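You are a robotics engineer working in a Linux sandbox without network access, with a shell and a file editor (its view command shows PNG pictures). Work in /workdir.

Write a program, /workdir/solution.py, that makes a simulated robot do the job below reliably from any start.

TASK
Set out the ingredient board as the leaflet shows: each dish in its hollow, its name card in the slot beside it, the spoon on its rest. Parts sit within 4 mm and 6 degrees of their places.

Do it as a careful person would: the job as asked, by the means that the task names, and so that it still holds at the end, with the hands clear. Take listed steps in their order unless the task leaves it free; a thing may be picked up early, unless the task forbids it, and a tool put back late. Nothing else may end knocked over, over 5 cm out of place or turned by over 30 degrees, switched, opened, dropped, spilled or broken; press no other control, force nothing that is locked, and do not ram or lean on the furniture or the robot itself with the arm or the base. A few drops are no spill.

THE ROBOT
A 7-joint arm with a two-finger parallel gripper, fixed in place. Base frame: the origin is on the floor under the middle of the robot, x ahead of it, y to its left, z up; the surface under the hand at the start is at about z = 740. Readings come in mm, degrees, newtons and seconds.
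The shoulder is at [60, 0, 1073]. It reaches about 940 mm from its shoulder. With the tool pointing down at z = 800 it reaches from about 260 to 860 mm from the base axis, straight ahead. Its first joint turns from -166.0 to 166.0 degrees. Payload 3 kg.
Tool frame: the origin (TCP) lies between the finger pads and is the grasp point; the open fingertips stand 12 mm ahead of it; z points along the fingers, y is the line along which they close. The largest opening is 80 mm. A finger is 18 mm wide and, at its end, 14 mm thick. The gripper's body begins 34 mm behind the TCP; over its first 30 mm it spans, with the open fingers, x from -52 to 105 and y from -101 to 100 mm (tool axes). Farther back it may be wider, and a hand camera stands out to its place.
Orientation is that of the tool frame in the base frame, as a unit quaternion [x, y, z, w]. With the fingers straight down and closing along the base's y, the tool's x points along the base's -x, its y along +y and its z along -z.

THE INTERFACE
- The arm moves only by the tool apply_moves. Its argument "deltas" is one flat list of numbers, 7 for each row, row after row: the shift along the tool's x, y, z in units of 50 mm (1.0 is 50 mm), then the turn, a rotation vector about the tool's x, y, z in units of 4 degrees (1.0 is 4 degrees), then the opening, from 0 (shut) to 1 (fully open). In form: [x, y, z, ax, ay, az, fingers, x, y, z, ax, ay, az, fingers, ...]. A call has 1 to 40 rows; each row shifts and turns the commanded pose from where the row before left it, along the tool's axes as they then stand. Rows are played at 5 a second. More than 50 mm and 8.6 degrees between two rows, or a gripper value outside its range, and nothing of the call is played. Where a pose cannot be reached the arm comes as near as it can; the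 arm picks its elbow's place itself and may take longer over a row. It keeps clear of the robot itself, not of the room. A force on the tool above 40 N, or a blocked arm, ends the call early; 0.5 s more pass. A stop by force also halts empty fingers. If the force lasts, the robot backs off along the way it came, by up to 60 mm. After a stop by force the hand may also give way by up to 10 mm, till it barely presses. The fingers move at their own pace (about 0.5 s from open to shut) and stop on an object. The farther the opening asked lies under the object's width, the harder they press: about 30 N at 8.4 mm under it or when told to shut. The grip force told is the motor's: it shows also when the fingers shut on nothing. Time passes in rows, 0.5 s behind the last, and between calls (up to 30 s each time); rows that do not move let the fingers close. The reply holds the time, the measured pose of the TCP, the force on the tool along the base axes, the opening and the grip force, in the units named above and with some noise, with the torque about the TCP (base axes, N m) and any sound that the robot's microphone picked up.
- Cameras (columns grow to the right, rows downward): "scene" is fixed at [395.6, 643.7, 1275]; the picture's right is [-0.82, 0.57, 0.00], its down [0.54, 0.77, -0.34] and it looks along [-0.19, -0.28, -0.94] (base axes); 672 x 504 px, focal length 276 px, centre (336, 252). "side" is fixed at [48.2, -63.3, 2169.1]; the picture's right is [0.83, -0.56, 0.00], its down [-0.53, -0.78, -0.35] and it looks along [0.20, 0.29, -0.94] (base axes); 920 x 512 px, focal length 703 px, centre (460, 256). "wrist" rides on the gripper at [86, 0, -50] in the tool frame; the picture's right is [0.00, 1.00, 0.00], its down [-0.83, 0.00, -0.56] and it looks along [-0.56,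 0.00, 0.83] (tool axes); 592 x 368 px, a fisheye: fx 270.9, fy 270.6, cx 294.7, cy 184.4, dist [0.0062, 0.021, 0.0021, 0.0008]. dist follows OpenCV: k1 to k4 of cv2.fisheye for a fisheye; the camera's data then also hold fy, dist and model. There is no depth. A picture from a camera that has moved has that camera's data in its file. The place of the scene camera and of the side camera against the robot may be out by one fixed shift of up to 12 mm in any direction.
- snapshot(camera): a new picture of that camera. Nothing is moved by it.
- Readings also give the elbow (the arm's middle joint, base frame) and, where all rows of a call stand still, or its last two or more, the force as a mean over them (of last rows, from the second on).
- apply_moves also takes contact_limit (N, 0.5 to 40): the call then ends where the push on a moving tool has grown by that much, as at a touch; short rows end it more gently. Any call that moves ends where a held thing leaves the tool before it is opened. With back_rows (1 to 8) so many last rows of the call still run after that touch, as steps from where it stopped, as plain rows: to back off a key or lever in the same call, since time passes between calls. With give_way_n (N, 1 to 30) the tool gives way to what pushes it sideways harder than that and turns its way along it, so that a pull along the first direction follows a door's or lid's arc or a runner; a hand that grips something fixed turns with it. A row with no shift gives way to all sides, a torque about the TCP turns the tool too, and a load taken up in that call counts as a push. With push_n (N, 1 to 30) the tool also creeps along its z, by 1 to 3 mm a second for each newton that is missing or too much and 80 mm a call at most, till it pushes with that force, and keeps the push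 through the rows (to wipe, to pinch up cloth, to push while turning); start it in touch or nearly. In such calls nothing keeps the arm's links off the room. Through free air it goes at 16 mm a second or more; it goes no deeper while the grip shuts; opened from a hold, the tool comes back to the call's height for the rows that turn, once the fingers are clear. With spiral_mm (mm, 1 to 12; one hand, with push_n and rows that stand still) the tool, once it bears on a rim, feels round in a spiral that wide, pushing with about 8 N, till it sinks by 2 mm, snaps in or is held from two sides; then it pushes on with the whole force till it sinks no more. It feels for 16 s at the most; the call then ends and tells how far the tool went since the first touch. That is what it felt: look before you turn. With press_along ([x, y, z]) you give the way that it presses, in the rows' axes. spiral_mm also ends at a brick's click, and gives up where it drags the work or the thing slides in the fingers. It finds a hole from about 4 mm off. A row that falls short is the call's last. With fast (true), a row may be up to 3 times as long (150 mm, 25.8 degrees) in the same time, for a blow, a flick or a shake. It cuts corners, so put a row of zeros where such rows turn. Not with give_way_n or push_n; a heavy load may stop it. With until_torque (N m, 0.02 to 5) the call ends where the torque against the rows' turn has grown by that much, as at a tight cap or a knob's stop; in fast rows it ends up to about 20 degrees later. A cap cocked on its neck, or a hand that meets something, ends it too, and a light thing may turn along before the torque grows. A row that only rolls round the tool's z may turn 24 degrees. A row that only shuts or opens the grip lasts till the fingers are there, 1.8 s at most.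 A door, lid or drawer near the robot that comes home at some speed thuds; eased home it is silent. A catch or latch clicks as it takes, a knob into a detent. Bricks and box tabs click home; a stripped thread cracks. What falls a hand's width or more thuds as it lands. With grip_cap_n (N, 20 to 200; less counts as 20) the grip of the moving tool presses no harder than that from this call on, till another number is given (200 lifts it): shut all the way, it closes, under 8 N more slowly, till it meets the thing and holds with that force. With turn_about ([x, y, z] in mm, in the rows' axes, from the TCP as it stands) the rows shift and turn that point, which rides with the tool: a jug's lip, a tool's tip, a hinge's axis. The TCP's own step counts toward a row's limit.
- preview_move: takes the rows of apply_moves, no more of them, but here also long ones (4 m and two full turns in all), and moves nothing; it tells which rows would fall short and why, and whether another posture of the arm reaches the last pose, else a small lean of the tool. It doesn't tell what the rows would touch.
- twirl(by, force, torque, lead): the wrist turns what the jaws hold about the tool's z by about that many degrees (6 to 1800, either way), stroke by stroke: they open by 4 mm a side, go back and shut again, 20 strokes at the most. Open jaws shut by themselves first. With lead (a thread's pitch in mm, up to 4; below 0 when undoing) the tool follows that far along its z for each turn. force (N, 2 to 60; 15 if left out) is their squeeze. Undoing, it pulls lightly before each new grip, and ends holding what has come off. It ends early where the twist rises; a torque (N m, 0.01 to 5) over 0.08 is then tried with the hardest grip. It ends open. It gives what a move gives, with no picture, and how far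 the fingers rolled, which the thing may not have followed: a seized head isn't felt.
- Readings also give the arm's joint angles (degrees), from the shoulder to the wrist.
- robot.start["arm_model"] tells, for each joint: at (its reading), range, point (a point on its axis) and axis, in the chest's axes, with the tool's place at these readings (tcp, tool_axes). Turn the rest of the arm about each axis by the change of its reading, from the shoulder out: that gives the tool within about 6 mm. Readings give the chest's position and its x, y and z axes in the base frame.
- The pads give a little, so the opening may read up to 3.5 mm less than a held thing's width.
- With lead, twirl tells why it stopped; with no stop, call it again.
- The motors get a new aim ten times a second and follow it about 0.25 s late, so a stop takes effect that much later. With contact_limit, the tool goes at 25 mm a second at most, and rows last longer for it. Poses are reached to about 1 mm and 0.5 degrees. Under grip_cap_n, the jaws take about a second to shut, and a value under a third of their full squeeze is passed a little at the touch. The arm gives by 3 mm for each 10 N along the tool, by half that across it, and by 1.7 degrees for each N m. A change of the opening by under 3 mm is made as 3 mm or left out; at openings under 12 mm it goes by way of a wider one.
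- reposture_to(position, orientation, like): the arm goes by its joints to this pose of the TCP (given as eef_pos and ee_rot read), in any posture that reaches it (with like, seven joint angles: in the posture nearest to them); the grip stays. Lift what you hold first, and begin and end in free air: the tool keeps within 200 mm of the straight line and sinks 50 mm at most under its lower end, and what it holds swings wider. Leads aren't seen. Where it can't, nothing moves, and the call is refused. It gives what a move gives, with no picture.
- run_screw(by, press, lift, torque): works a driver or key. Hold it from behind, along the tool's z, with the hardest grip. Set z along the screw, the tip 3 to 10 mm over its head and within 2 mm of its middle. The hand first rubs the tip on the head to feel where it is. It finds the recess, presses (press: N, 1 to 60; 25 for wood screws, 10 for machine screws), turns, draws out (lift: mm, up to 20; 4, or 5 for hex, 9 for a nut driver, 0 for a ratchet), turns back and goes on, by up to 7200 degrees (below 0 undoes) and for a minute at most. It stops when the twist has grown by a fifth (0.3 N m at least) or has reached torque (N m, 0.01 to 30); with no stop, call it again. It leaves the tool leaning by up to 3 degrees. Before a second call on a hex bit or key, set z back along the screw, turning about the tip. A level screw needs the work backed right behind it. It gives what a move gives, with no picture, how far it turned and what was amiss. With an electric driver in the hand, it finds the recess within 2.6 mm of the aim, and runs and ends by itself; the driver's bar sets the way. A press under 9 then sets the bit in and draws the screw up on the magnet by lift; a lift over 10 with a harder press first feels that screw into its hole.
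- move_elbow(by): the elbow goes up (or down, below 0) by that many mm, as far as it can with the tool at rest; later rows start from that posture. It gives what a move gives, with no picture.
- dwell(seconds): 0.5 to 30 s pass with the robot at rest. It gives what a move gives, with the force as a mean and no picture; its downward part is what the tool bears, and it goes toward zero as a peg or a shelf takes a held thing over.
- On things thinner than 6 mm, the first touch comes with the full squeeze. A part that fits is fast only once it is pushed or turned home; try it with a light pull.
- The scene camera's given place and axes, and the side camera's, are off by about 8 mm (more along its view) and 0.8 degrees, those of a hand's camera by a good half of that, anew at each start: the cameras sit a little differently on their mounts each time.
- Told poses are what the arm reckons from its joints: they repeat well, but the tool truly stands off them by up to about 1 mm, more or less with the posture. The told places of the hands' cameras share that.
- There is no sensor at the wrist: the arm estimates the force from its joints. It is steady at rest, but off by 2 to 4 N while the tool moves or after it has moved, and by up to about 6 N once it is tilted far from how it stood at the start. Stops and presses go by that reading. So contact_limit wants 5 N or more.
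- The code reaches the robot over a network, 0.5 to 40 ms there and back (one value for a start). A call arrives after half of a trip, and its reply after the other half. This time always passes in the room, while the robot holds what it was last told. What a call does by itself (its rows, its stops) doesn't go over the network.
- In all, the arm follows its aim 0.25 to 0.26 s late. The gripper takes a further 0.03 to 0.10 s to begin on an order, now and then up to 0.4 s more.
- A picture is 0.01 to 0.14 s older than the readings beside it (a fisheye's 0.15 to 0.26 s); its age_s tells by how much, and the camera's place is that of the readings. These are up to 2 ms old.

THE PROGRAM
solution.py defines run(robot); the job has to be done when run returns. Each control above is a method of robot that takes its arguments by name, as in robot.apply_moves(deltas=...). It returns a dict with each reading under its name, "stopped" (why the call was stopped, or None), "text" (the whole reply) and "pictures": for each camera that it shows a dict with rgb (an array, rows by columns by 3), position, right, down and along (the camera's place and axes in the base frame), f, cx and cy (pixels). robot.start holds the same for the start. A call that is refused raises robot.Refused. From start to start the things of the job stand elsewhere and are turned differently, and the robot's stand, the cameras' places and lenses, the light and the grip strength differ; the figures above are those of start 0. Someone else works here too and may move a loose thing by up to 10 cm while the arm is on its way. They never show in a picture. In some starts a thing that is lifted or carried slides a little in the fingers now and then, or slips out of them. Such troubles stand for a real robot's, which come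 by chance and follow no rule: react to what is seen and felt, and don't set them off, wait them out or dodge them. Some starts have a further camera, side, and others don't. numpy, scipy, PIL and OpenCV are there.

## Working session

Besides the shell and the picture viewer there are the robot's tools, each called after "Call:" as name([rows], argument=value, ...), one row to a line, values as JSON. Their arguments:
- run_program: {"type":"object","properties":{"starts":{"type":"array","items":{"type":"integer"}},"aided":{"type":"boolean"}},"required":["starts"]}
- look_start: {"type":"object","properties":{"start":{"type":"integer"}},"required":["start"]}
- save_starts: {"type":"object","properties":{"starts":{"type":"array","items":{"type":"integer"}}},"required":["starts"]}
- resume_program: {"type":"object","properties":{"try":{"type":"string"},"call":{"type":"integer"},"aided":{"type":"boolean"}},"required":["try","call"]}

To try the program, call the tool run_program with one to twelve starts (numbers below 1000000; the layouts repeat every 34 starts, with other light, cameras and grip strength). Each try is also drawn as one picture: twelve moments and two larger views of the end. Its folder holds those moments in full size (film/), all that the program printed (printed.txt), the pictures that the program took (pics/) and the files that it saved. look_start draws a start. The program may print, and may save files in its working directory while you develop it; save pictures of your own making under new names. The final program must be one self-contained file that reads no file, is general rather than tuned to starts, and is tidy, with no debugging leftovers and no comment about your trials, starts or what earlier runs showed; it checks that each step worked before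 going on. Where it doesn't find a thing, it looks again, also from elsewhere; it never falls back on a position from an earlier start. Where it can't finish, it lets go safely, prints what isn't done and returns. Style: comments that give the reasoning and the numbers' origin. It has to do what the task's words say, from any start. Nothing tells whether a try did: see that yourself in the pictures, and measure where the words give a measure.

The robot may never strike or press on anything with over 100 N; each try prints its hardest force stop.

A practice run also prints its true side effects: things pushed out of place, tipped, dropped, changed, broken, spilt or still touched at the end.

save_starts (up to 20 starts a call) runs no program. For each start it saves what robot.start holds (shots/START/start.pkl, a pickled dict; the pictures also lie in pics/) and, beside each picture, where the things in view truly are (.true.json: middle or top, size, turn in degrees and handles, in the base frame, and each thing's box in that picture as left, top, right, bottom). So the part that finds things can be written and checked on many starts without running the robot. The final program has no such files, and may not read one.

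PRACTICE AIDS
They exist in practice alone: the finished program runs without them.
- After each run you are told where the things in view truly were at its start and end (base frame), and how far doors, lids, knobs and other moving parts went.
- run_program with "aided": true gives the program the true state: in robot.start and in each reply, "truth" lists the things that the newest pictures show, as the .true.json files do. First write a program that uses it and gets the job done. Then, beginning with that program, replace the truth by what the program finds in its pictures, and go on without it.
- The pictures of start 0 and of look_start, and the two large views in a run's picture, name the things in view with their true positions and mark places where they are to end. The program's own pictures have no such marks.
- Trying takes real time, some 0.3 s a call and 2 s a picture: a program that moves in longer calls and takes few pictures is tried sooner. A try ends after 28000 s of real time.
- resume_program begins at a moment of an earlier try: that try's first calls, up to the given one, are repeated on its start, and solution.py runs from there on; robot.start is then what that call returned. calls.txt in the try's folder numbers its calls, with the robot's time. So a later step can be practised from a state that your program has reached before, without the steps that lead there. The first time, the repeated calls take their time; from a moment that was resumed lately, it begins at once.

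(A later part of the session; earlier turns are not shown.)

Call:
run_program(starts=[1024,1027,1031,1056], aided=true)

```text
start 1024: the program ran to its end; ended at 1281 s after 903 calls; force stops 0; side effects: none; picture: runs/033_start1024/film.png
truly, at the start (base frame, mm): ingredient board middle [421.0, -386.0, 756.0], turned 46.0 degrees; pointing spoon middle [599.0, -134.0, 754.0], turned -44.0 degrees; potato portion dish middle [822.0, -167.0, 771.0], turned -134.0 degrees; potato name card middle [177.0, -569.0, 765.0], turned -135.0 degrees; tomato portion dish middle [138.0, -711.0, 765.0], turned -135.0 degrees; tomato name card middle [308.0, -699.0, 765.0], turned -135.0 degrees; chilli portion dish middle [764.0, -287.0, 765.0], turned -134.0 degrees; chilli name card middle [243.0, -634.0, 765.0], turned -135.0 degrees; ginger portion dish middle [21.0, -648.0, 765.0], turned -103.0 degrees; ginger name card middle [145.0, -537.0, 765.0], turned -135.0 degrees; onion portion dish middle [688.0, -212.0, 765.0], turned -134.0 degrees; onion name card middle [340.0, -732.0, 765.0], turned -135.0 degrees; fenugreek portion dish middle [228.0, -801.0, 771.0], turned -135.0 degrees; fenugreek name card middle [275.0, -667.0, 765.0], turned -135.0 degrees; carrot portion dish middle [670.0, -17.0, 771.0], turned -45.0 degrees; carrot name card middle [210.0, -602.0, 765.0], turned -135.0 degrees
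truly, at the end (base frame, mm): ingredient board middle [420.0, -385.0, 756.0], turned 46.0 degrees; pointing spoon middle [630.0, -380.0, 771.0], turned 46.0 degrees; potato portion dish middle [377.0, -344.0, 775.0], turned -121.0 degrees; potato name card middle [315.0, -285.0, 769.0], turned 46.0 degrees; tomato portion dish middle [271.0, -415.0, 769.0], turned -134.0 degrees; tomato name card middle [229.0, -373.0, 769.0], turned 46.0 degrees; chilli portion dish middle [444.0, -236.0, 769.0], turned -133.0 degrees; chilli name card middle [401.0, -195.0, 769.0], turned 46.0 degrees; ginger portion dish middle [307.0, -505.0, 769.0], turned -102.0 degrees; ginger name card middle [347.0, -556.0, 769.0], turned 46.0 degrees; onion portion dish middle [537.0, -270.0, 769.0], turned -133.0 degrees; onion name card middle [588.0, -306.0, 769.0], turned 46.0 degrees; fenugreek portion dish middle [420.0, -480.0, 775.0], turned -136.0 degrees; fenugreek name card middle [486.0, -527.0, 769.0], turned 46.0 degrees; carrot portion dish middle [514.0, -382.0, 775.0], turned -53.0 degrees; carrot name card middle [559.0, -451.0, 769.0], turned 46.0 degrees
-1.0] tilt 8 w 0.0
  >> 535 set_out/inspect/straighten tomato card
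  drag tomato measured -8.1 true 8 -> 2
  >> 569 set_out/put/insert/grip_afresh chilli card
  !! 582 set_out/put chilli card | onion name card [588.0, -305.0, 769.0] 46.0 -> [588.0, -306.0, 769.0] 46.0 tilt 0
  ~~ slide 587 set_out/inspect chilli card [-0.0, 1.0, -14.0] tilt 0 w 0.0
  ~~ slide 625 set_out/inspect potato card [0.0, 1.0, -14.0] tilt 4 w 0.0
  !! 627 set_out/inspect potato card | tomato name card [228.0, -373.0, 769.0] 46.0 -> [229.0, -373.0, 769.0] 46.0 tilt 0
second looks [(3, 0), (3, 1), (3, 1), (3, 2), (2, 3), (2, 3), (2, 3), (2, 3), (1, 4), (1, 3), (1, 2), (1, 3), (1, 2), (0, 4), (0, 2)]
  !! 657 set_out/put spoon | pointing spoon [631.0, -381.0, 774.0] 45.0 -> [630.0, -380.0, 771.0] 46.0 tilt 90
spoon: it does not sit well in its place
  >> 661 set_out/search spoon
spoon: it is not where it was
  >> 673 set_out/search spoon
spoon: it is not where it was
  >> 685 set_out/search spoon
  survey off spoon [-17.9 -18.8  -2.1] 0 90
spoon: it is not where it was
  >> 697 set_out/search spoon
  survey off spoon [-3.7 -6.3 -3.3] 0 90
spoon: it is not where it was
  >> 722 review/inspect fenugreek card
  >> 729 review/inspect chilli card
  >> 735 review/inspect/straighten chilli card
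  drag chilli measured -5.1 true 6 -> 8
  >> 749 review/inspect/straighten chilli card
  drag chilli measured -6.9 true 8 -> 8
  >> 763 review/inspect/straighten chilli card
  drag chilli measured -7.3 true 8 -> 8
  >> 777 review/inspect/straighten chilli card
  drag chilli measured -7.1 true 8 -> 8
  >> 791 review/inspect/straighten chilli card
  drag chilli measured -6.8 true 8 -> 2
  >> 806 review/inspect potato card
  >> 812 set_out/search spoon
  survey off spoon [228.6 106.  -17.2] 0 90
spoon: it is out of reach
spoon: it is out of reach
spoon: it is out of reach
spoon: it is out of reach
spoon: it is out of reach
  >> 843 review/inspect fenugreek card
  >> 850 review/inspect potato card
  >> 856 review/inspect/straighten potato card
  !! 859 review/inspect/straighten potato card | chilli name card [402.0, -195.0, 769.0] 46.0 -> [401.0, -195.0, 769.0] 46.0 tilt 0
  drag potato measured 5.0 true 3 -> 4
  >> 870 review/inspect/straighten potato card
  drag potato measured -5.1 true 4 -> 0
spoon: it is out of reach
spoon: it is out of reach
spoon: it is out of reach
spoon: it is out of reach
spoon: it is out of reach
  >> 897 review/inspect fenugreek card
Not in place: spoon
calls 903 clock 1281.4

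start 1027: the program ran to its end; ended at 955 s after 674 calls; force stops 0; side effects: none; picture: runs/033_start1027/film.png
truly, at the start (base frame, mm): ingredient board middle [511.0, 402.0, 756.0], turned -48.0 degrees; pointing spoon middle [241.0, 569.0, 754.0], turned 44.0 degrees; potato portion dish middle [253.0, 782.0, 771.0], turned -10.0 degrees; potato name card middle [675.0, 142.0, 765.0], turned -45.0 degrees; tomato portion dish middle [822.0, 81.0, 765.0], turned 124.0 degrees; tomato name card middle [805.0, 272.0, 765.0], turned -45.0 degrees; chilli portion dish middle [400.0, 728.0, 765.0], turned -46.0 degrees; chilli name card middle [740.0, 207.0, 765.0], turned -45.0 degrees; ginger portion dish middle [740.0, 26.0, 765.0], turned -45.0 degrees; ginger name card middle [643.0, 110.0, 765.0], turned -45.0 degrees; onion portion dish middle [322.0, 654.0, 765.0], turned -46.0 degrees; onion name card middle [838.0, 305.0, 765.0], turned -45.0 degrees; fenugreek portion dish middle [907.0, 193.0, 771.0], turned -45.0 degrees; fenugreek name card middle [773.0, 240.0, 765.0], turned -45.0 degrees; carrot portion dish middle [128.0, 650.0, 771.0], turned 33.0 degrees; carrot name card middle [708.0, 175.0, 765.0], turned -45.0 degrees
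truly, at the end (base frame, mm): ingredient board middle [511.0, 402.0, 756.0], turned -48.0 degrees; pointing spoon middle [502.0, 191.0, 768.0], turned -48.0 degrees; potato portion dish middle [555.0, 442.0, 775.0], turned -8.0 degrees; potato name card middle [619.0, 497.0, 769.0], turned -48.0 degrees; tomato portion dish middle [492.0, 554.0, 769.0], turned 123.0 degrees; tomato name card middle [536.0, 592.0, 769.0], turned -48.0 degrees; chilli portion dish middle [659.0, 365.0, 769.0], turned -26.0 degrees; chilli name card middle [703.0, 405.0, 769.0], turned -48.0 degrees; ginger portion dish middle [399.0, 521.0, 769.0], turned -46.0 degrees; ginger name card middle [345.0, 489.0, 769.0], turned -48.0 degrees; onion portion dish middle [618.0, 275.0, 769.0], turned -47.0 degrees; onion name card middle [577.0, 228.0, 769.0], turned -48.0 degrees; fenugreek portion dish middle [416.0, 408.0, 775.0], turned -46.0 degrees; fenugreek name card middle [366.0, 345.0, 769.0], turned -48.0 degrees; carrot portion dish middle [507.0, 307.0, 775.0], turned 34.0 degrees; carrot name card middle [434.0, 268.0, 769.0], turned -48.0 degrees
  ~~ slide 263 set_out/inspect chilli card [-0.0, 1.0, -15.0] tilt 0 w 0.0
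  ~~ slide 265 set_out/inspect chilli card [0.0, -4.0, -0.0] tilt 9 w 0.0
  ~~ slide 301 set_out/inspect tomato card [0.0, 1.0, -15.0] tilt 0 w 0.0
  ~~ slide 303 set_out/inspect tomato card [0.0, -4.0, -0.0] tilt 9 w 0.0
  >> 310 set_out/inspect/straighten tomato card
  drag tomato measured -7.6 true 8 -> 0
  ~~ slide 353 set_out/inspect potato card [0.0, 1.0, -15.0] tilt 0 w 0.0
  >> 362 set_out/inspect/straighten potato card
  drag potato measured 5.2 true 4 -> 0
  ~~ slide 391 set_out/put/carry onion card [-0.0, 0.0, 4.0] tilt 1 w 2.3
  ~~ slide 405 set_out/inspect onion card [-0.0, 1.0, -15.0] tilt 1 w 0.0
  >> 414 set_out/inspect/straighten onion card
  drag onion measured 8.5 true 8 -> 3
  >> 428 set_out/inspect/straighten onion card
  drag onion measured -4.8 true 3 -> 0
  ~~ slide 471 set_out/inspect ginger card [0.0, 1.0, -14.0] tilt 0 w 0.0
  ~~ slide 473 set_out/inspect ginger card [-1.0, -4.0, -0.0] tilt 9 w 0.0
  >> 480 set_out/inspect/straighten ginger card
  drag ginger measured -8.0 true 8 -> 0
  >> 514 set_out/put/insert/grip_afresh fenugreek card
  ~~ slide 532 set_out/inspect fenugreek card [-1.0, -1.0, -14.0] tilt 0 w 0.0
  >> 541 set_out/inspect/straighten fenugreek card
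  drag fenugreek measured -5.7 true 7 -> 8
  >> 555 set_out/inspect/straighten fenugreek card
  drag fenugreek measured -6.4 true 8 -> 8
  >> 569 set_out/inspect/straighten fenugreek card
  drag fenugreek measured -7.6 true 8 -> 0
  ~~ slide 595 set_out/put/carry carrot card [-1.0, 0.0, 3.0] tilt 5 w 2.3
  ~~ slide 612 set_out/inspect carrot card [0.0, 1.0, -15.0] tilt 0 w 0.0
  >> 621 set_out/inspect/straighten carrot card
  drag carrot measured 8.6 true 8 -> 0
second looks [(2, 0), (2, 1), (2, 2), (2, 3), (1, 3), (1, 2), (2, 2), (2, 4), (2, 4), (1, 4), (1, 4), (1, 4), (1, 4), (1, 4), (0, 4)]
The board is set out.
calls 674 clock 954.7

start 1031: the program ran to its end; ended at 1088 s after 744 calls; force stops 0; side effects: none; picture: runs/033_start1031/film.png
truly, at the start (base frame, mm): ingredient board middle [576.0, 392.0, 756.0], turned -42.0 degrees; pointing spoon middle [270.0, 523.0, 754.0], turned 43.0 degrees; potato portion dish middle [270.0, 729.0, 771.0], turned 54.0 degrees; potato name card middle [711.0, 107.0, 765.0], turned -45.0 degrees; tomato portion dish middle [852.0, 67.0, 765.0], turned -45.0 degrees; tomato name card middle [841.0, 237.0, 765.0], turned -45.0 degrees; chilli portion dish middle [466.0, 685.0, 765.0], turned 131.0 degrees; chilli name card middle [776.0, 172.0, 765.0], turned -45.0 degrees; ginger portion dish middle [757.0, 13.0, 765.0], turned 116.0 degrees; ginger name card middle [678.0, 74.0, 765.0], turned -45.0 degrees; onion portion dish middle [353.0, 608.0, 765.0], turned -47.0 degrees; onion name card middle [873.0, 269.0, 765.0], turned -45.0 degrees; fenugreek portion dish middle [943.0, 158.0, 771.0], turned -45.0 degrees; fenugreek name card middle [808.0, 204.0, 765.0], turned -45.0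 degrees; carrot portion dish middle [160.0, 590.0, 771.0], turned 115.0 degrees; carrot name card middle [743.0, 139.0, 765.0], turned -45.0 degrees
truly, at the end (base frame, mm): ingredient board middle [576.0, 392.0, 756.0], turned -42.0 degrees; pointing spoon middle [589.0, 182.0, 768.0], turned -42.0 degrees; potato portion dish middle [617.0, 436.0, 775.0], turned 53.0 degrees; potato name card middle [674.0, 499.0, 769.0], turned -42.0 degrees; tomato portion dish middle [542.0, 541.0, 769.0], turned -43.0 degrees; tomato name card middle [582.0, 582.0, 769.0], turned -42.0 degrees; chilli portion dish middle [728.0, 371.0, 769.0], turned 130.0 degrees; chilli name card middle [766.0, 415.0, 769.0], turned -42.0 degrees; ginger portion dish middle [453.0, 500.0, 769.0], turned 116.0 degrees; ginger name card middle [403.0, 461.0, 769.0], turned -42.0 degrees; onion portion dish middle [696.0, 278.0, 769.0], turned -48.0 degrees; onion name card middle [661.0, 224.0, 769.0], turned 138.0 degrees; fenugreek portion dish middle [480.0, 390.0, 775.0], turned -42.0 degrees; fenugreek name card middle [436.0, 322.0, 769.0], turned -42.0 degrees; carrot portion dish middle [583.0, 298.0, 775.0], turned 125.0 degrees; carrot name card middle [515.0, 250.0, 769.0], turned -42.0 degrees

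carrot dish: a move was stopped: stopped in row 6: the held thing left the tool; the commanded pose is now the measured one
  >> 215 set_out/search carrot dish
  ~~ slide 328 set_out/inspect chilli card [9.0, 0.0, -12.0] tilt 0 w 0.0
  ~~ slide 330 set_out/inspect chilli card [-0.0, -3.0, -1.0] tilt 9 w 0.0
  >> 337 set_out/inspect/straighten chilli card
  drag chilli measured -8.2 true 8 -> 0
  ~~ slide 380 set_out/inspect potato card [4.0, 1.0, -15.0] tilt 1 w 0.0
  ~~ slide 382 set_out/inspect potato card [0.0, -3.0, -0.0] tilt 6 w 0.0
  >> 389 set_out/inspect/straighten potato card
  drag potato measured -7.8 true 7 -> 0
  ~~ slide 432 set_out/inspect tomato card [-0.0, 1.0, -15.0] tilt 1 w 0.0
  >> 441 set_out/inspect/straighten tomato card
  drag tomato measured 8.0 true 8 -> 8
  >> 455 set_out/inspect/straighten tomato card
  drag tomato measured 7.6 true 8 -> 8
  >> 469 set_out/inspect/straighten tomato card
  drag tomato measured 7.6 true 8 -> 2
  !! 506 set_out/put/insert onion card | tomato name card [582.0, 582.0, 769.0] -42.0 -> [582.0, 582.0, 769.0] -42.0 tilt 0
  ~~ slide 512 set_out/inspect onion card [1.0, -0.0, -15.0] tilt 1 w 0.0
  >> 521 set_out/inspect/straighten onion card
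  drag onion measured 9.0 true 8 -> 2
  ~~ slide 564 set_out/inspect ginger card [-0.0, 1.0, -14.0] tilt 0 w 0.0
  ~~ slide 566 set_out/inspect ginger card [-0.0, -3.0, -0.0] tilt 9 w 0.0
  >> 573 set_out/inspect/straighten ginger card
  drag ginger measured -8.4 true 8 -> 2
  !! 610 set_out/put/insert carrot card | ginger name card [402.0, 460.0, 769.0] -42.0 -> [403.0, 461.0, 769.0] -42.0 tilt 0
  ~~ slide 616 set_out/inspect carrot card [-1.0, 0.0, -14.0] tilt 0 w 0.0
  ~~ slide 618 set_out/inspect carrot card [-0.0, -3.0, 0.0] tilt 8 w 0.0
  >> 625 set_out/inspect/straighten carrot card
  !! 631 set_out/inspect/straighten carrot card | onion name card [660.0, 224.0, 769.0] 138.0 -> [661.0, 224.0, 769.0] 138.0 tilt 0
  drag carrot measured -8.6 true 8 -> 8
  >> 639 set_out/inspect/straighten carrot card
  drag carrot measured -8.3 true 8 -> 0
  ~~ slide 671 set_out/put/carry fenugreek card [0.0, -1.0, 3.0] tilt 4 w 2.2
  ~~ slide 682 set_out/inspect fenugreek card [1.0, 0.0, -14.0] tilt 1 w 0.0
  >> 691 set_out/inspect/straighten fenugreek card
  drag fenugreek measured 6.7 true 6 -> 0
second looks [(3, 0), (3, 0), (2, 1), (2, 2), (2, 2), (3, 2), (3, 2), (5, 4), (2, 4), (2, 4), (1, 3), (1, 4), (1, 4), (1, 4), (0, 4)]
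The board is set out.
calls 744 clock 1087.7

start 1056: the program ran to its end; ended at 994 s after 713 calls; force stops 0; side effects: none; picture: runs/033_start1056/film.png
truly, at the start (base frame, mm): ingredient board middle [396.0, 425.0, 756.0], turned -45.0 degrees; pointing spoon middle [94.0, 573.0, 754.0], turned 41.0 degrees; potato portion dish middle [135.0, 808.0, 771.0], turned 93.0 degrees; potato name card middle [540.0, 151.0, 765.0], turned -46.0 degrees; tomato portion dish middle [709.0, 74.0, 765.0], turned -71.0 degrees; tomato name card middle [671.0, 279.0, 765.0], turned -46.0 degrees; chilli portion dish middle [248.0, 711.0, 765.0], turned 42.0 degrees; chilli name card middle [605.0, 215.0, 765.0], turned -46.0 degrees; ginger portion dish middle [565.0, 46.0, 765.0], turned -103.0 degrees; ginger name card middle [507.0, 118.0, 765.0], turned -46.0 degrees; onion portion dish middle [179.0, 654.0, 765.0], turned -49.0 degrees; onion name card middle [704.0, 311.0, 765.0], turned -46.0 degrees; fenugreek portion dish middle [772.0, 199.0, 771.0], turned -46.0 degrees; fenugreek name card middle [638.0, 247.0, 765.0], turned -46.0 degrees; carrot portion dish middle [-23.0, 666.0, 771.0], turned -18.0 degrees; carrot name card middle [573.0, 183.0, 765.0], turned -46.0 degrees
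truly, at the end (base frame, mm): ingredient board middle [396.0, 425.0, 756.0], turned -45.0 degrees; pointing spoon middle [398.0, 214.0, 768.0], turned -46.0 degrees; potato portion dish middle [439.0, 468.0, 775.0], turned 80.0 degrees; potato name card middle [500.0, 526.0, 769.0], turned -45.0 degrees; tomato portion dish middle [370.0, 575.0, 769.0], turned -71.0 degrees; tomato name card middle [411.0, 616.0, 769.0], turned -45.0 degrees; chilli portion dish middle [547.0, 397.0, 769.0], turned 41.0 degrees; chilli name card middle [586.0, 437.0, 769.0], turned -45.0 degrees; ginger portion dish middle [277.0, 540.0, 769.0], turned -94.0 degrees; ginger name card middle [225.0, 503.0, 769.0], turned -45.0 degrees; onion portion dish middle [510.0, 306.0, 769.0], turned -50.0 degrees; onion name card middle [472.0, 254.0, 769.0], turned -45.0 degrees; fenugreek portion dish middle [301.0, 427.0, 775.0], turned -48.0 degrees; fenugreek name card middle [254.0, 361.0, 769.0], turned -45.0 degrees; carrot portion dish middle [396.0, 329.0, 775.0], turned -16.0 degrees; carrot name card middle [328.0, 285.0, 769.0], turned -45.0 degrees
  ~~ slide 263 set_out/inspect tomato card [-0.0, 1.0, -14.0] tilt 0 w 0.0
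  ~~ slide 265 set_out/inspect tomato card [1.0, -4.0, -0.0] tilt 9 w 0.0
  >> 272 set_out/inspect/straighten tomato card
  drag tomato measured -8.5 true 8 -> 8
  >> 286 set_out/inspect/straighten tomato card
  drag tomato measured -9.3 true 8 -> 0
  ~~ slide 329 set_out/inspect potato card [1.0, 1.0, -14.0] tilt 0 w 0.0
  >> 338 set_out/inspect/straighten potato card
  drag potato measured -8.6 true 8 -> 0
  ~~ slide 381 set_out/inspect chilli card [-0.0, -0.0, -14.0] tilt 2 w 0.0
  >> 390 set_out/inspect/straighten chilli card
  drag chilli measured 6.9 true 8 -> 0
  ~~ slide 415 set_out/take ginger card [1.0, 1.0, 4.0] tilt 1 w 2.2
  >> 424 set_out/put/insert/grip_afresh ginger card
  ~~ slide 442 set_out/inspect ginger card [0.0, 1.0, -14.0] tilt 0 w 0.0
  ~~ slide 444 set_out/inspect ginger card [-0.0, 4.0, -0.0] tilt 8 w 0.0
  >> 451 set_out/inspect/straighten ginger card
  drag ginger measured 7.2 true 8 -> 8
  >> 465 set_out/inspect/straighten ginger card
  drag ginger measured 7.3 true 8 -> 8
  >> 479 set_out/inspect/straighten ginger card
  drag ginger measured 7.7 true 8 -> 8
  >> 493 set_out/inspect/straighten ginger card
  drag ginger measured 8.1 true 8 -> 0
  repost 509 [9.3, 12.1, 44.0, 116.2, -7.6, 65.6, 12.5] [42.8, 8.9, 8.8, 116.4, 0.1, 65.1, 6.9]
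  ~~ slide 538 set_out/inspect onion card [-0.0, -0.0, -14.0] tilt 0 w 0.0
  ~~ slide 540 set_out/inspect onion card [0.0, -3.0, -0.0] tilt 9 w 0.0
  >> 547 set_out/inspect/straighten onion card
  drag onion measured -9.2 true 8 -> 0
  ~~ slide 573 set_out/put/carry fenugreek card [1.0, -0.0, 3.0] tilt 8 w 1.9
  >> 581 set_out/put/insert/grip_afresh fenugreek card
  ~~ slide 599 set_out/inspect fenugreek card [0.0, 1.0, -14.0] tilt 1 w 0.0
  >> 608 set_out/inspect/straighten fenugreek card
  drag fenugreek measured -6.6 true 7 -> 0
  ~~ slide 651 set_out/inspect carrot card [-1.0, 2.0, -14.0] tilt 0 w 0.0
  >> 660 set_out/inspect/straighten carrot card
  drag carrot measured 5.6 true 4 -> 0
second looks [(3, 0), (2, 0), (3, 1), (4, 1), (3, 3), (3, 3), (2, 4), (3, 4), (2, 4), (1, 4), (1, 4), (1, 4), (1, 4), (1, 4), (0, 4)]
The board is set out.
calls 713 clock 994.2
```

```bash
cd /workdir; ls; cat build.sh; wc -l src/*.py; diff -r src src_030
```

```text
__pycache__
build.sh
dev
pics
runs
shots
solution.py
solution_030.py
src
src_023
src_027
src_030
start0
v
#!/bin/sh
# usage: build.sh [extra dev files]
cd /workdir && cat src/p*.py "$@" > solution.py && python -m py_compile solution.py && wc -l solution.py
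  109 src/p1_head.py
  188 src/p2_geom.py
  141 src/p3_arm.py
  204 src/p4a_board.py
  106 src/p4b_outline.py
  368 src/p5_things.py
  451 src/p6_job.py
 1567 total
diff -r src/p6_job.py src_030/p6_job.py
276c276
<         """Bring a held thing just clear of the rims over a goal for the tool, or aside of that, and look."""
---
>         """Bring a held thing over a goal for the tool, just clear of the rims, and look."""
279c279
<         self.arm.go(within_reach(Pose(at_height(goal.p, height) + aside, goal.R), 1.0), 30.0)
---
>         self.arm.go(within_reach(Pose(at_height(goal.p + aside, height), goal.R), 1.0), 30.0)
291c291
<         # What is held can hide the slots near by. From 50 mm higher over the middle, some always show.
---
>         # What is held hides part of the board, so a second look is taken from nearer its middle.
293,294c293,294
<             to_middle = self.board.p - place.p + UP * 50
<             self.board_lost = not self.board_is_there(self.carry(thing, stance @ hold, hold, to_middle))
---
>             inward = 40 * level(angle_of(self.board.p - place.p))
>             self.board_lost = not self.board_is_there(self.carry(thing, stance @ hold, hold, inward))
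402,403c402
<         It leans on the slot's edge, by 0.07 with its foot in the middle and 0.14 with it at the other
<         wall. The foot stays where it is, so the top is dragged to over the foot.
---
>         The foot of a leaning card lies at the slot's other wall, so the top is dragged to that wall.
406,408c405,407
<         slope = card.pose.R[:, 2] @ place.R[:, 1]
<         back, lean = -np.sign(slope) * place.R[:, 1], np.clip(abs(slope), 0.07, 0.14)
<         off = SLOT_PLAY + (CARD[2] - SLOT_DEPTH) * lean
---
>         lean = card.pose.R[:, 2] @ place.R[:, 1]
>         back = -np.sign(lean) * place.R[:, 1]
>         off = SLOT_PLAY + (CARD[2] - SLOT_DEPTH) * np.clip(abs(lean), 0.08, 0.14)
419c418
<         arm.go(arm.aim.shifted(back * CARD[2] * lean), 1.5)
---
>         arm.go(arm.aim.shifted(back * (off + SLOT_PLAY + 0.2)), 1.5)
```

```bash
cd /workdir; cat src/p6_job.py
```

```text
# ---------------------------------------------------------------------------------------------
# The job
# ---------------------------------------------------------------------------------------------

# Stands for the hand, as (x, y, z, yaw, pitch) in the table's frame: the board's, with y away from
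# the robot. Near and far, turned and pitched, the first ones show up each error of the mount.
OVER_BOARD = (0, 0, 1000, 0, 34)
ROUND_BOARD = ((0, 0, 950, 0, 0), (-100, 60, 885, 0, 15), (0, 0, 980, 70, 20), (0, 0, 980, -70, 20),
               (100, 60, 885, 0, 15))
FACING_LEAFLET = (0, 100, 990, 0, -15)
OPEN_AIR = (0, 0, 1000, 0, 10)   # the hand may stray by 200 mm from here while the arm changes posture
OVER_TRAYS = ((370, 60, 985, 0, 34), (340, -110, 960, 0, 12), (-340, -110, 960, 0, 12), (-370, 60, 985, 0, 34))
OVER_TABLE = (*OVER_TRAYS[:2], ROUND_BOARD[0], OVER_BOARD, *OVER_TRAYS[2:])
ROUND_SPOT = ((0, 30, 960, 0, 25), (-90, -40, 930, -35, 10), (90, -40, 930, 35, 10))
OVER_SPOT = ((60, 20, 975, 20, 28), (0, -40, 950, 0, 12), (-60, 20, 975, -20, 28))
STAND_CHANGES = ((0, 30, 0, 0, -15), (0, 0, 0, 0, 0), (40, 0, -20, 25, -8), (-40, 0, -20, -25, -8),
                 (0, -50, 20, 0, -5))   # one for each attempt at a thing

CARD_ASIDE = 14.0                # a carried card waits this far beside its slot, so as not to hide it
# Where to try a card that meets the slot's edge, along and across it: it has 1.1 and 0.7 mm of play.
SLOT_TRIES = ((0, 0), (0, 0), (1.4, 0), (-1.4, 0), (0, 0.9), (0, -0.9), (1.4, 0.9), (-1.4, -0.9),
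              (1.4, -0.9), (-1.4, 0.9), (2.8, 0), (-2.8, 0))


class Job:
    def __init__(self, robot):
        self.arm = Arm(robot)
        self.first_views = [View(picture, self.arm.tool if camera == "wrist" else None)
                            for camera, picture in robot.start["pictures"].items()]
        self.dishes, self.cards = [Dish(name) for name in NAMES], [Card(name) for name in NAMES]
        self.spoon = Spoon()
        self.things = self.dishes + self.cards + [self.spoon]
        self.planner = Planner(self.things)
        self.board, self.done = None, []
        self.taken_at, self.board_lost = None, False
        self.not_there = []          # (thing, spot) for each close look that did not bear out a distant one

    def work(self):
        self.find_board()
        self.planner.leaflet = find_leaflet(self.look_from(*FACING_LEAFLET), self.table)
        self.survey(self.things, [self.look_from(*stand) for stand in OVER_TRAYS])

        # Low before tall and far before near, so that less is in the hand's way.
        def low_and_far(thing):
            return thing.height, -np.linalg.norm(thing.place(self.board).p - SHOULDER)

        order = sorted(self.dishes, key=low_and_far) + sorted(self.cards, key=low_and_far) + [self.spoon]
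        turns = dict.fromkeys(order, 3)
        # The dishes are reviewed before the cards go in, since those leave little room to mend them.
        for stage in (order[:len(self.dishes)], order):
            while left := [thing for thing in stage if thing not in self.done and turns[thing]]:
                for thing in left:
                    turns[thing] -= 1
                    self.set_out(thing)
                self.review()

    # ---- Moving and looking

    @property
    def table(self):
        away = self.board.R[:, 1] @ level(bearing(self.board.p)) > 0
        return self.board @ upright(np.zeros(3), 0 if away else 180)

    def travel(self, goal, step=45.0, within=5.0):
        """Up to the goal's height, or to that of the empty hand's travel, and then across."""
        self.arm.rise(min(goal.p[2], TRAVEL_Z))
        self.arm.go(goal, step, within)

    def look_at(self, tool):
        """A view from this pose, drawn back as far as the reach and the leaflet ask."""
        tool = within_reach(tool)
        while self.planner.leaflet_gap(tool) < 15:
            tool = tool.shifted(-5 * self.table.R[:, 1])
        self.travel(tool, within=40.0)   # a view carries its true pose, so falling short does no harm
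        return self.arm.look()

    def stand(self, x, y, z, yaw, pitch):
        table = self.table
        return Pose(at_height(table.point([x, y, 0]), z), pointing_down(table.yaw + 90 + yaw, pitch))

    def look_from(self, *stand):
        return self.look_at(self.stand(*stand))

    def untwist(self):
        if self.arm.twisted:
            self.travel(self.stand(*OPEN_AIR), within=40.0)
            self.arm.untwist()

    def look_aslant(self, card, tool):
        """A view from 60 mm beside a card, on the robot's side if the arm folds that far. Edge-on,
        the card's ends hardly show."""
        side = level(card.yaw + 90)
        inward = -60 * side * np.sign(side @ level(bearing(card.p)))
        cramped = ARM_STRETCH - spare_reach(tool.shifted(inward)) < ARM_FOLDED
        return self.look_at(tool.shifted(-inward if cramped else inward))

    # ---- Finding the board

    def find_board(self):
        """Find the board by its empty slots. The first time, calibrate the hand camera on them."""
        empty = [card.name for card in self.cards if card not in self.done]
        known, self.board_lost = self.board, False
        self.arm.opening = FULL_OPENING
        self.board = known or rough_board(self.first_views)
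        for _ in range(3):
            views = [self.look_from(*OVER_BOARD)]
            self.board = match_slots(views[0], self.board)
            views += [self.look_from(*stand) for stand in ROUND_BOARD]
            board, mount, agreeing = fit_board(views, self.board, known and self.arm.mount, empty)
            if agreeing >= max(2 * len(empty), 3):
                break
            self.board = known or rough_board(views)
        else:
            raise Trouble("the board's slots were not found")
        if known is None:
            rgb, seen = views[0].plan(board, 200, 150, 4)
            self.arm.mount, self.arm.board_hue = mount, np.median(hues(rgb[seen]), 0)
        for thing in self.done:
            thing.pose = thing.place(board)
        self.board = board

    def board_is_there(self, view):
        """Whether a view shows an empty slot, or a thing that was set out, where it should be."""
        places = {thing: thing.place(self.board) for thing in self.done}
        near = sorted(places, key=lambda thing: np.linalg.norm(places[thing].p - view.tool.p))[:4]
        return (any(slot_ends(view, slot_frame(self.board, card.name), 3.0) is not None
                    for card in self.cards if card not in self.done)
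                or any(self.sits_well(thing, self.sight(thing, [view], places[thing], thing.standing))
                       for thing in near))

    # ---- Finding the things

    def sight(self, thing, views, guess, spread, least_support=None):
        """The thing as these views show it near a guess, or None if they do not."""
        seen = max((fit_outline(thing, views, pose, spread, pose.shifted(UP * thing.pivot), thing.hidden)
                    for pose in thing.guesses(guess, spread)), key=lambda seen: seen.support)
        clear = seen.support >= (least_support or thing.least_support)
        return seen if clear and seen.views > 0.15 * len(views) else None

    def survey(self, wanted, views, middle=None, fallen=False):
        """Give poses to those of the wanted things that the views show: round a middle, or anywhere."""
        table = self.table
        area = upright(at_height(table.p if middle is None else middle, TRAY_Z), table.yaw)
        half, found = (600, 260) if middle is None else (200, 200), []
        for thing in wanted:
            thing.pose = None
            # Food can pass for a card, and any dark card for the black one, so these choose later.
            rank = isinstance(thing, Card) * (1 if thing.name in CARD_HUES else 2)
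            for rise in thing.perches if fallen else (0,):
                for guess in thing.candidates(views, area.shifted(UP * rise), half):
                    seen = self.examine(thing, views, guess, fallen)
                    if seen:
                        found.append((rank, -seen.support * seen.views ** 0.5, len(found), thing, seen.pose))
        for *_, thing, pose in sorted(found):
            if thing.pose is None and not any(other.pose and thing.clashes(pose, other) for other in self.things):
                thing.pose = pose

    def examine(self, thing, views, guess, fallen):
        """The thing near a guess, as the distant views that show it best have it, or None."""
        if sum(other is thing and np.linalg.norm(spot - guess.p) < 15 for other, spot in self.not_there) > 1:
            return None
        if (np.abs(self.board.local(guess.p)[:2]) < BOARD_HALF).all():
            guess = guess.shifted(UP * (BOARD_Z - TRAY_Z))
        views = best_views(thing, views, guess)
        seen = self.sight(thing, views, guess, thing.standing, FAINT)
        least = 1.3 * seen.support if seen else FAINT   # a pose free to tilt always fits a little better
        for pose in thing.falls(guess) if fallen else ():
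            askew = self.sight(thing, views, pose, thing.fallen, least)
            if askew:
                seen, least = askew, askew.support
        # The dishes' rims are all alike; the other outlines are those of a colour.
        return seen if seen and (not isinstance(thing, Dish) or thing.has_its_colour(views, seen.pose)) else None

    def look_round(self, spot, stands, change):
        over = [*self.table.local(spot)[:2], 0, 0, 0]
        return [self.look_from(*np.add(stand, over) + change) for stand in stands]

    def search(self, thing, last_seen, change):
        """Look for a thing from three sides round where it was, and then all over the table. The
        change is added to each stand, so that no two searches see the same."""
        self.arm.opening = FULL_OPENING
        if last_seen is not None:
            views = self.look_round(last_seen, ROUND_SPOT, change)
            self.survey([thing], views, last_seen, fallen=True)
        if thing.pose is None:
            views = self.look_round(self.board.p, OVER_TABLE, change)
            self.survey([thing], views, fallen=True)
        if thing.pose is not None and thing.pose.tilt > 5:
            # From one side alone, a rim that leans to the camera looks like one that leans away.
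            self.survey([thing], views + self.look_round(thing.pose.p, OVER_SPOT, change), thing.pose.p, fallen=True)
        if thing.pose is None:
            raise Trouble("it is nowhere to be seen")

    def see_again(self, thing, views):
        """Refine a thing's pose on close views, of which the last has to show it."""
        spread = thing.fallen if isinstance(thing, Dish) and thing.pose.tilt > 5 else thing.standing
        before, seen = thing.pose, self.sight(thing, views[-1:], thing.pose, spread)
        if seen is None:
            thing.pose = None
            self.not_there.append((thing, before.p))
            raise Trouble("it is not where it was")
        thing.pose = (self.sight(thing, views, seen.pose, spread) or seen).pose
        if abs(wrap(thing.pose.yaw - before.yaw)) > 90:
            raise Trouble("it lies the other way round")

    # ---- One thing from its tray to its place

    def set_out(self, thing):
        last_seen = None
        for change in STAND_CHANGES:
            try:
                self.untwist()
                if self.board_lost:
                    self.find_board()
                if thing.pose is None:
                    self.search(thing, last_seen, change)
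                last_seen = thing.pose.p
                hold = self.take(thing)
                last_seen = None
                self.put(thing, hold)
                last_seen = thing.pose.p
                self.inspect(thing)
                self.done.append(thing)
                return
            except Trouble as trouble:
                print(f"{thing.label}: {trouble}")
                if last_seen is None:
                    last_seen = self.arm.tool.p
                self.let_go(thing)

    def take(self, thing):
        """Grip a thing and lift it. Returns the tool's pose in the thing's frame."""
        arm = self.arm
        grip, hold = self.planner.grip(thing, thing.place(self.board), attitude(arm.aim)[0])
        stance = thing.pose.inverse() @ grip
        arm.opening = thing.approach
        above = grip.p + 90 * thing.pose.R[:, 2]   # a fallen thing is approached along its own axis
        hover = Pose(at_height(above, max(TRAVEL_Z, grip.p[2] + 50)), grip.R)
        views = [self.look_aslant(thing.pose, hover) if isinstance(thing, Card) else self.look_at(hover)]
        self.see_again(thing, views)

        # The last look is from as close as is safe, since someone may move the thing meanwhile.
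        axis = thing.pose.R[:, 2]
        near = (thing.pose @ stance).shifted(axis * 30)
        arm.go(Pose(at_height(near.p, max(near.p[2], RIMS_Z + 30)), near.R))
        if near.p[2] < arm.aim.p[2] - 2:
            arm.go(near)
        views.append(arm.look())
        self.see_again(thing, views)
        grip = centred(thing.pose @ stance, views[-1])
        arm.go(grip.shifted(axis * 25), 10.0)
        if arm.feel(grip):
            # A finger that meets the food near the end of the way still has enough of the rim.
            short = (arm.tool.p - grip.p) @ axis + 1.0
            if short > 7:
                self.planner.bumps.append(grip.p)
                raise Trouble("a finger met something on the way down")
            arm.go(grip.shifted(axis * short))
            hold = hold.shifted(UP * short)
        arm.set_opening(0)
        if not 1.0 < arm.width < 10.0:
            thing.pose = None
            self.planner.bumps.append(grip.p)
            raise Trouble(f"the fingers shut to {arm.width} mm, which is not its thickness")
        self.taken_at = arm.aim
        # A thing that leans hangs lower by half a millimetre a degree; once clear, it is levelled.
        arm.rise(RIMS_Z + thing.headroom + hold.p[2] + 0.5 * thing.pose.tilt, 15.0)
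        if thing.pose.tilt > 10:
            levelling = turn(np.cross(axis, UP) / np.hypot(*axis[:2]) * thing.pose.tilt)
            arm.go(within_reach(Pose(arm.aim.p, levelling @ arm.aim.R), 1.0))
        return hold

    def carry(self, thing, goal, hold, aside=0.0):
        """Bring a held thing just clear of the rims over a goal for the tool, or aside of that, and look."""
        height = RIMS_Z + thing.headroom + hold.p[2]
        self.arm.rise(height, 15.0)
        self.arm.go(within_reach(Pose(at_height(goal.p, height) + aside, goal.R), 1.0), 30.0)
        view = self.arm.look()
        if not self.arm.holding:
            raise Trouble("it slipped out of the fingers")
        return view

    def put(self, thing, hold):
        """Set the held thing in its place, let go and rise."""
        arm, place = self.arm, thing.place(self.board)
        stance, _ = self.planner.stance(thing, place, hold, False, attitude(arm.aim)[0])
        aside = thing.outward(self.board) * CARD_ASIDE if isinstance(thing, Card) else 0.0
        view = self.carry(thing, stance @ hold, hold, aside)
        # What is held can hide the slots near by. From 50 mm higher over the middle, some always show.
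        if not self.board_is_there(view):
            to_middle = self.board.p - place.p + UP * 50
            self.board_lost = not self.board_is_there(self.carry(thing, stance @ hold, hold, to_middle))
            if self.board_lost:
                raise Trouble("the board is not where it was")
            view = self.carry(thing, stance @ hold, hold, aside)
        if isinstance(thing, Card):
            self.insert(thing, stance, hold, view)
        else:
            hold = thing.held(view, hold)
            arm.go((stance @ hold).shifted(UP * (LONGEST_SLIDE + HOLLOW_DEPTH)), 20.0)
            arm.feel((stance @ hold).shifted(-UP * 4))
        if not arm.holding:
            raise Trouble("it slipped out of the fingers")
        if isinstance(thing, Card):
            arm.set_opening(thing.loose)     # opening pads flick a card, so it first settles between them
        arm.set_opening(thing.release)
        thing.pose = place
        arm.rise(TRAVEL_Z)

    def insert(self, card, stance, hold, view):
        """Lower the held card half way into its slot; let go there, it drops in upright."""
        arm, slot = self.arm, slot_frame(self.board, card.name)
        outward = card.outward(self.board)
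        for count, (along, across) in enumerate(SLOT_TRIES):
            if count:
                view = self.carry(card, stance @ hold, hold, outward * CARD_ASIDE)
            shift = card.end_shift(view, view.tool @ hold.inverse())
            # The grip is good to 2 mm. More means a slide, and so may a miss at the first try.
            if shift is None or abs(shift) > 2.2 or count == 1:
                self.grip_afresh(card, (stance @ hold).shifted(UP * (SLOT_DEPTH - card.drop) + outward * 5.5))
                view = self.carry(card, stance @ hold, hold, outward * CARD_ASIDE)
                shift = card.end_shift(view, view.tool @ hold.inverse()) or 0.0
            hold = hold.shifted(np.array([-shift, 0.0, 0.0]))
            aim = (slot_as_seen(view, slot) or slot).point([along, across, 0.0])
            goal = centred(stance @ hold, view).shifted(aim - slot.p)
            arm.go(goal.shifted(UP * 40), 20.0)
            arm.go(goal.shifted(UP * 11), 15.0)
            if not arm.feel(goal, 1.5) or arm.tool.p[2] < goal.p[2] + 2:
                return
        raise Trouble("it does not go into its slot")

    def grip_afresh(self, card, standing):
        """Stand the held card on the board between loose fingers, and grip it as was planned."""
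        arm = self.arm
        arm.go(standing.shifted(UP * (LONGEST_SLIDE + 3)), 20.0)
        if not arm.feel(standing.shifted(-UP * 5), 2.0):
            raise Trouble("it did not come to stand on the board")
        arm.set_opening(card.release)
        arm.go(standing, 4.0)
        arm.set_opening(0)

    def let_go(self, thing):
        """After a trouble: put a thing that is still held back where it was, and rise."""
        arm = self.arm
        if arm.opening == 0:
            arm.look()
            if arm.holding and thing.pose is not None:
                self.travel(Pose(at_height(self.taken_at.p, TRAVEL_Z), self.taken_at.R), 30.0)
                arm.go(self.taken_at.shifted(UP * (LONGEST_SLIDE + 15)), 20.0)
                arm.feel(self.taken_at.shifted(-UP * 4))
            else:
                thing.pose = None
            arm.unclasp(thing.release)
        arm.rise(TRAVEL_Z)

    def withdraw(self):
        """Set down whatever is still held, just where the hand is, and lift the hand clear."""
        arm = self.arm
        arm.aim = arm.tool
        if arm.holding:
            arm.feel(Pose(at_height(arm.aim.p, TABLE_Z + FINGER_TIP), arm.aim.R))
            arm.unclasp(Dish.release)
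        arm.rise(TRAVEL_Z)

    # ---- Checking

    def sits_well(self, thing, seen):
        """Within the thing's leeway and 4.2 degrees: what the task allows, less what the measure may
        be out. Height is the least sure measure, but whatever rides on an edge is 8 mm too high."""
        if seen is None:
            return False
        off = thing.place(self.board).inverse() @ seen.pose
        middle = UP * thing.height / 2
        miss = off.point(middle) - middle
        askew = 0.0 if isinstance(thing, Dish) else abs(wrap(off.yaw))
        return np.linalg.norm(miss[:2]) < thing.leeway and abs(miss[2]) < 5.0 and max(off.tilt, askew) < 4.2

    def inspect(self, thing):
        """Make sure, from over its place, that a thing sits well. A leaning card is set upright."""
        place = thing.place(self.board)
        for drags_left in range(6, -1, -1):
            self.arm.opening = 40.0
            over = self.arm.aim
            views = [self.look_at(over)]
            if isinstance(thing, Card):
                views.append(self.look_aslant(place, over))
            seen = self.sight(thing, views, place, thing.seated, thing.seated_support)
            thing.pose = seen and seen.pose
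            if self.sits_well(thing, seen):
                return
            if not (isinstance(thing, Card) and seen and drags_left):
                break
            self.straighten(thing)
        self.board_lost = not any(map(self.board_is_there, views))
        raise Trouble("it does not sit well in its place")

    def straighten(self, card):
        """Drag a leaning card upright by its top edge: beside its dish there is no room to grip it.

        It leans on the slot's edge, by 0.07 with its foot in the middle and 0.14 with it at the other
        wall. The foot stays where it is, so the top is dragged to over the foot.
        """
        arm, place = self.arm, card.place(self.board)
        slope = card.pose.R[:, 2] @ place.R[:, 1]
        back, lean = -np.sign(slope) * place.R[:, 1], np.clip(abs(slope), 0.07, 0.14)
        off = SLOT_PLAY + (CARD[2] - SLOT_DEPTH) * lean
        # One finger's tip bears on the card, and the other keeps away from the dish.
        top = place.shifted(UP * CARD[2] - off * back + 4 * card.outward(self.board))
        press = self.planner.press(card, top, attitude(arm.aim)[0])
        arm.opening = 0.0
        self.travel(within_reach(Pose(at_height(press.p, TRAVEL_Z), press.R), 1.0))
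        arm.go(press.shifted(UP * (SLOT_DEPTH + 5)), 20.0)
        arm.feel(press.shifted(-UP * 6), 1.5)
        if abs(arm.tool.p[2] - press.p[2]) > 4:
            raise Trouble("it does not stand on the floor of its slot")
        arm.go(arm.tool.shifted(-UP * 1.0), 1.0)  # the arm's give makes this a push of 3 N
        arm.go(arm.aim.shifted(back * CARD[2] * lean), 1.5)
        arm.rise(TRAVEL_Z)

    def review(self):
        """Look over the whole board once more, and closer at whatever seems amiss."""
        self.arm.opening = FULL_OPENING
        views = [self.look_from(x, y, 930, yaw, 15) for x, y, yaw in
                 ((-120, 90, 0), (-120, -70, -40), (120, -70, 40), (120, 90, 0))]
        for thing in list(self.done):
            place = thing.place(self.board)
            near = sorted(views, key=lambda view: np.linalg.norm(view.pose.p - place.p))[:3]
            if not self.sits_well(thing, self.sight(thing, near, place, thing.seated, thing.seated_support)):
                try:
                    self.untwist()
                    grip, _ = self.planner.grip(thing, place, attitude(self.arm.aim)[0])
                    self.travel(within_reach(Pose(at_height(grip.p, TRAVEL_Z), grip.R), 1.0))
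                    self.inspect(thing)
                except Trouble as trouble:
                    print(f"{thing.label}: {trouble}")
                    self.done.remove(thing)
                    self.let_go(thing)


def run(robot):
    job = Job(robot)
    try:
        job.work()
    except (Trouble, robot.Refused) as trouble:
        print(f"Stopped: {trouble}")
        with suppress(Trouble, robot.Refused):
            job.withdraw()
    left = [thing.label for thing in job.things if thing not in job.done]
    print("Not in place: " + ", ".join(left) if left else "The board is set out.")
```

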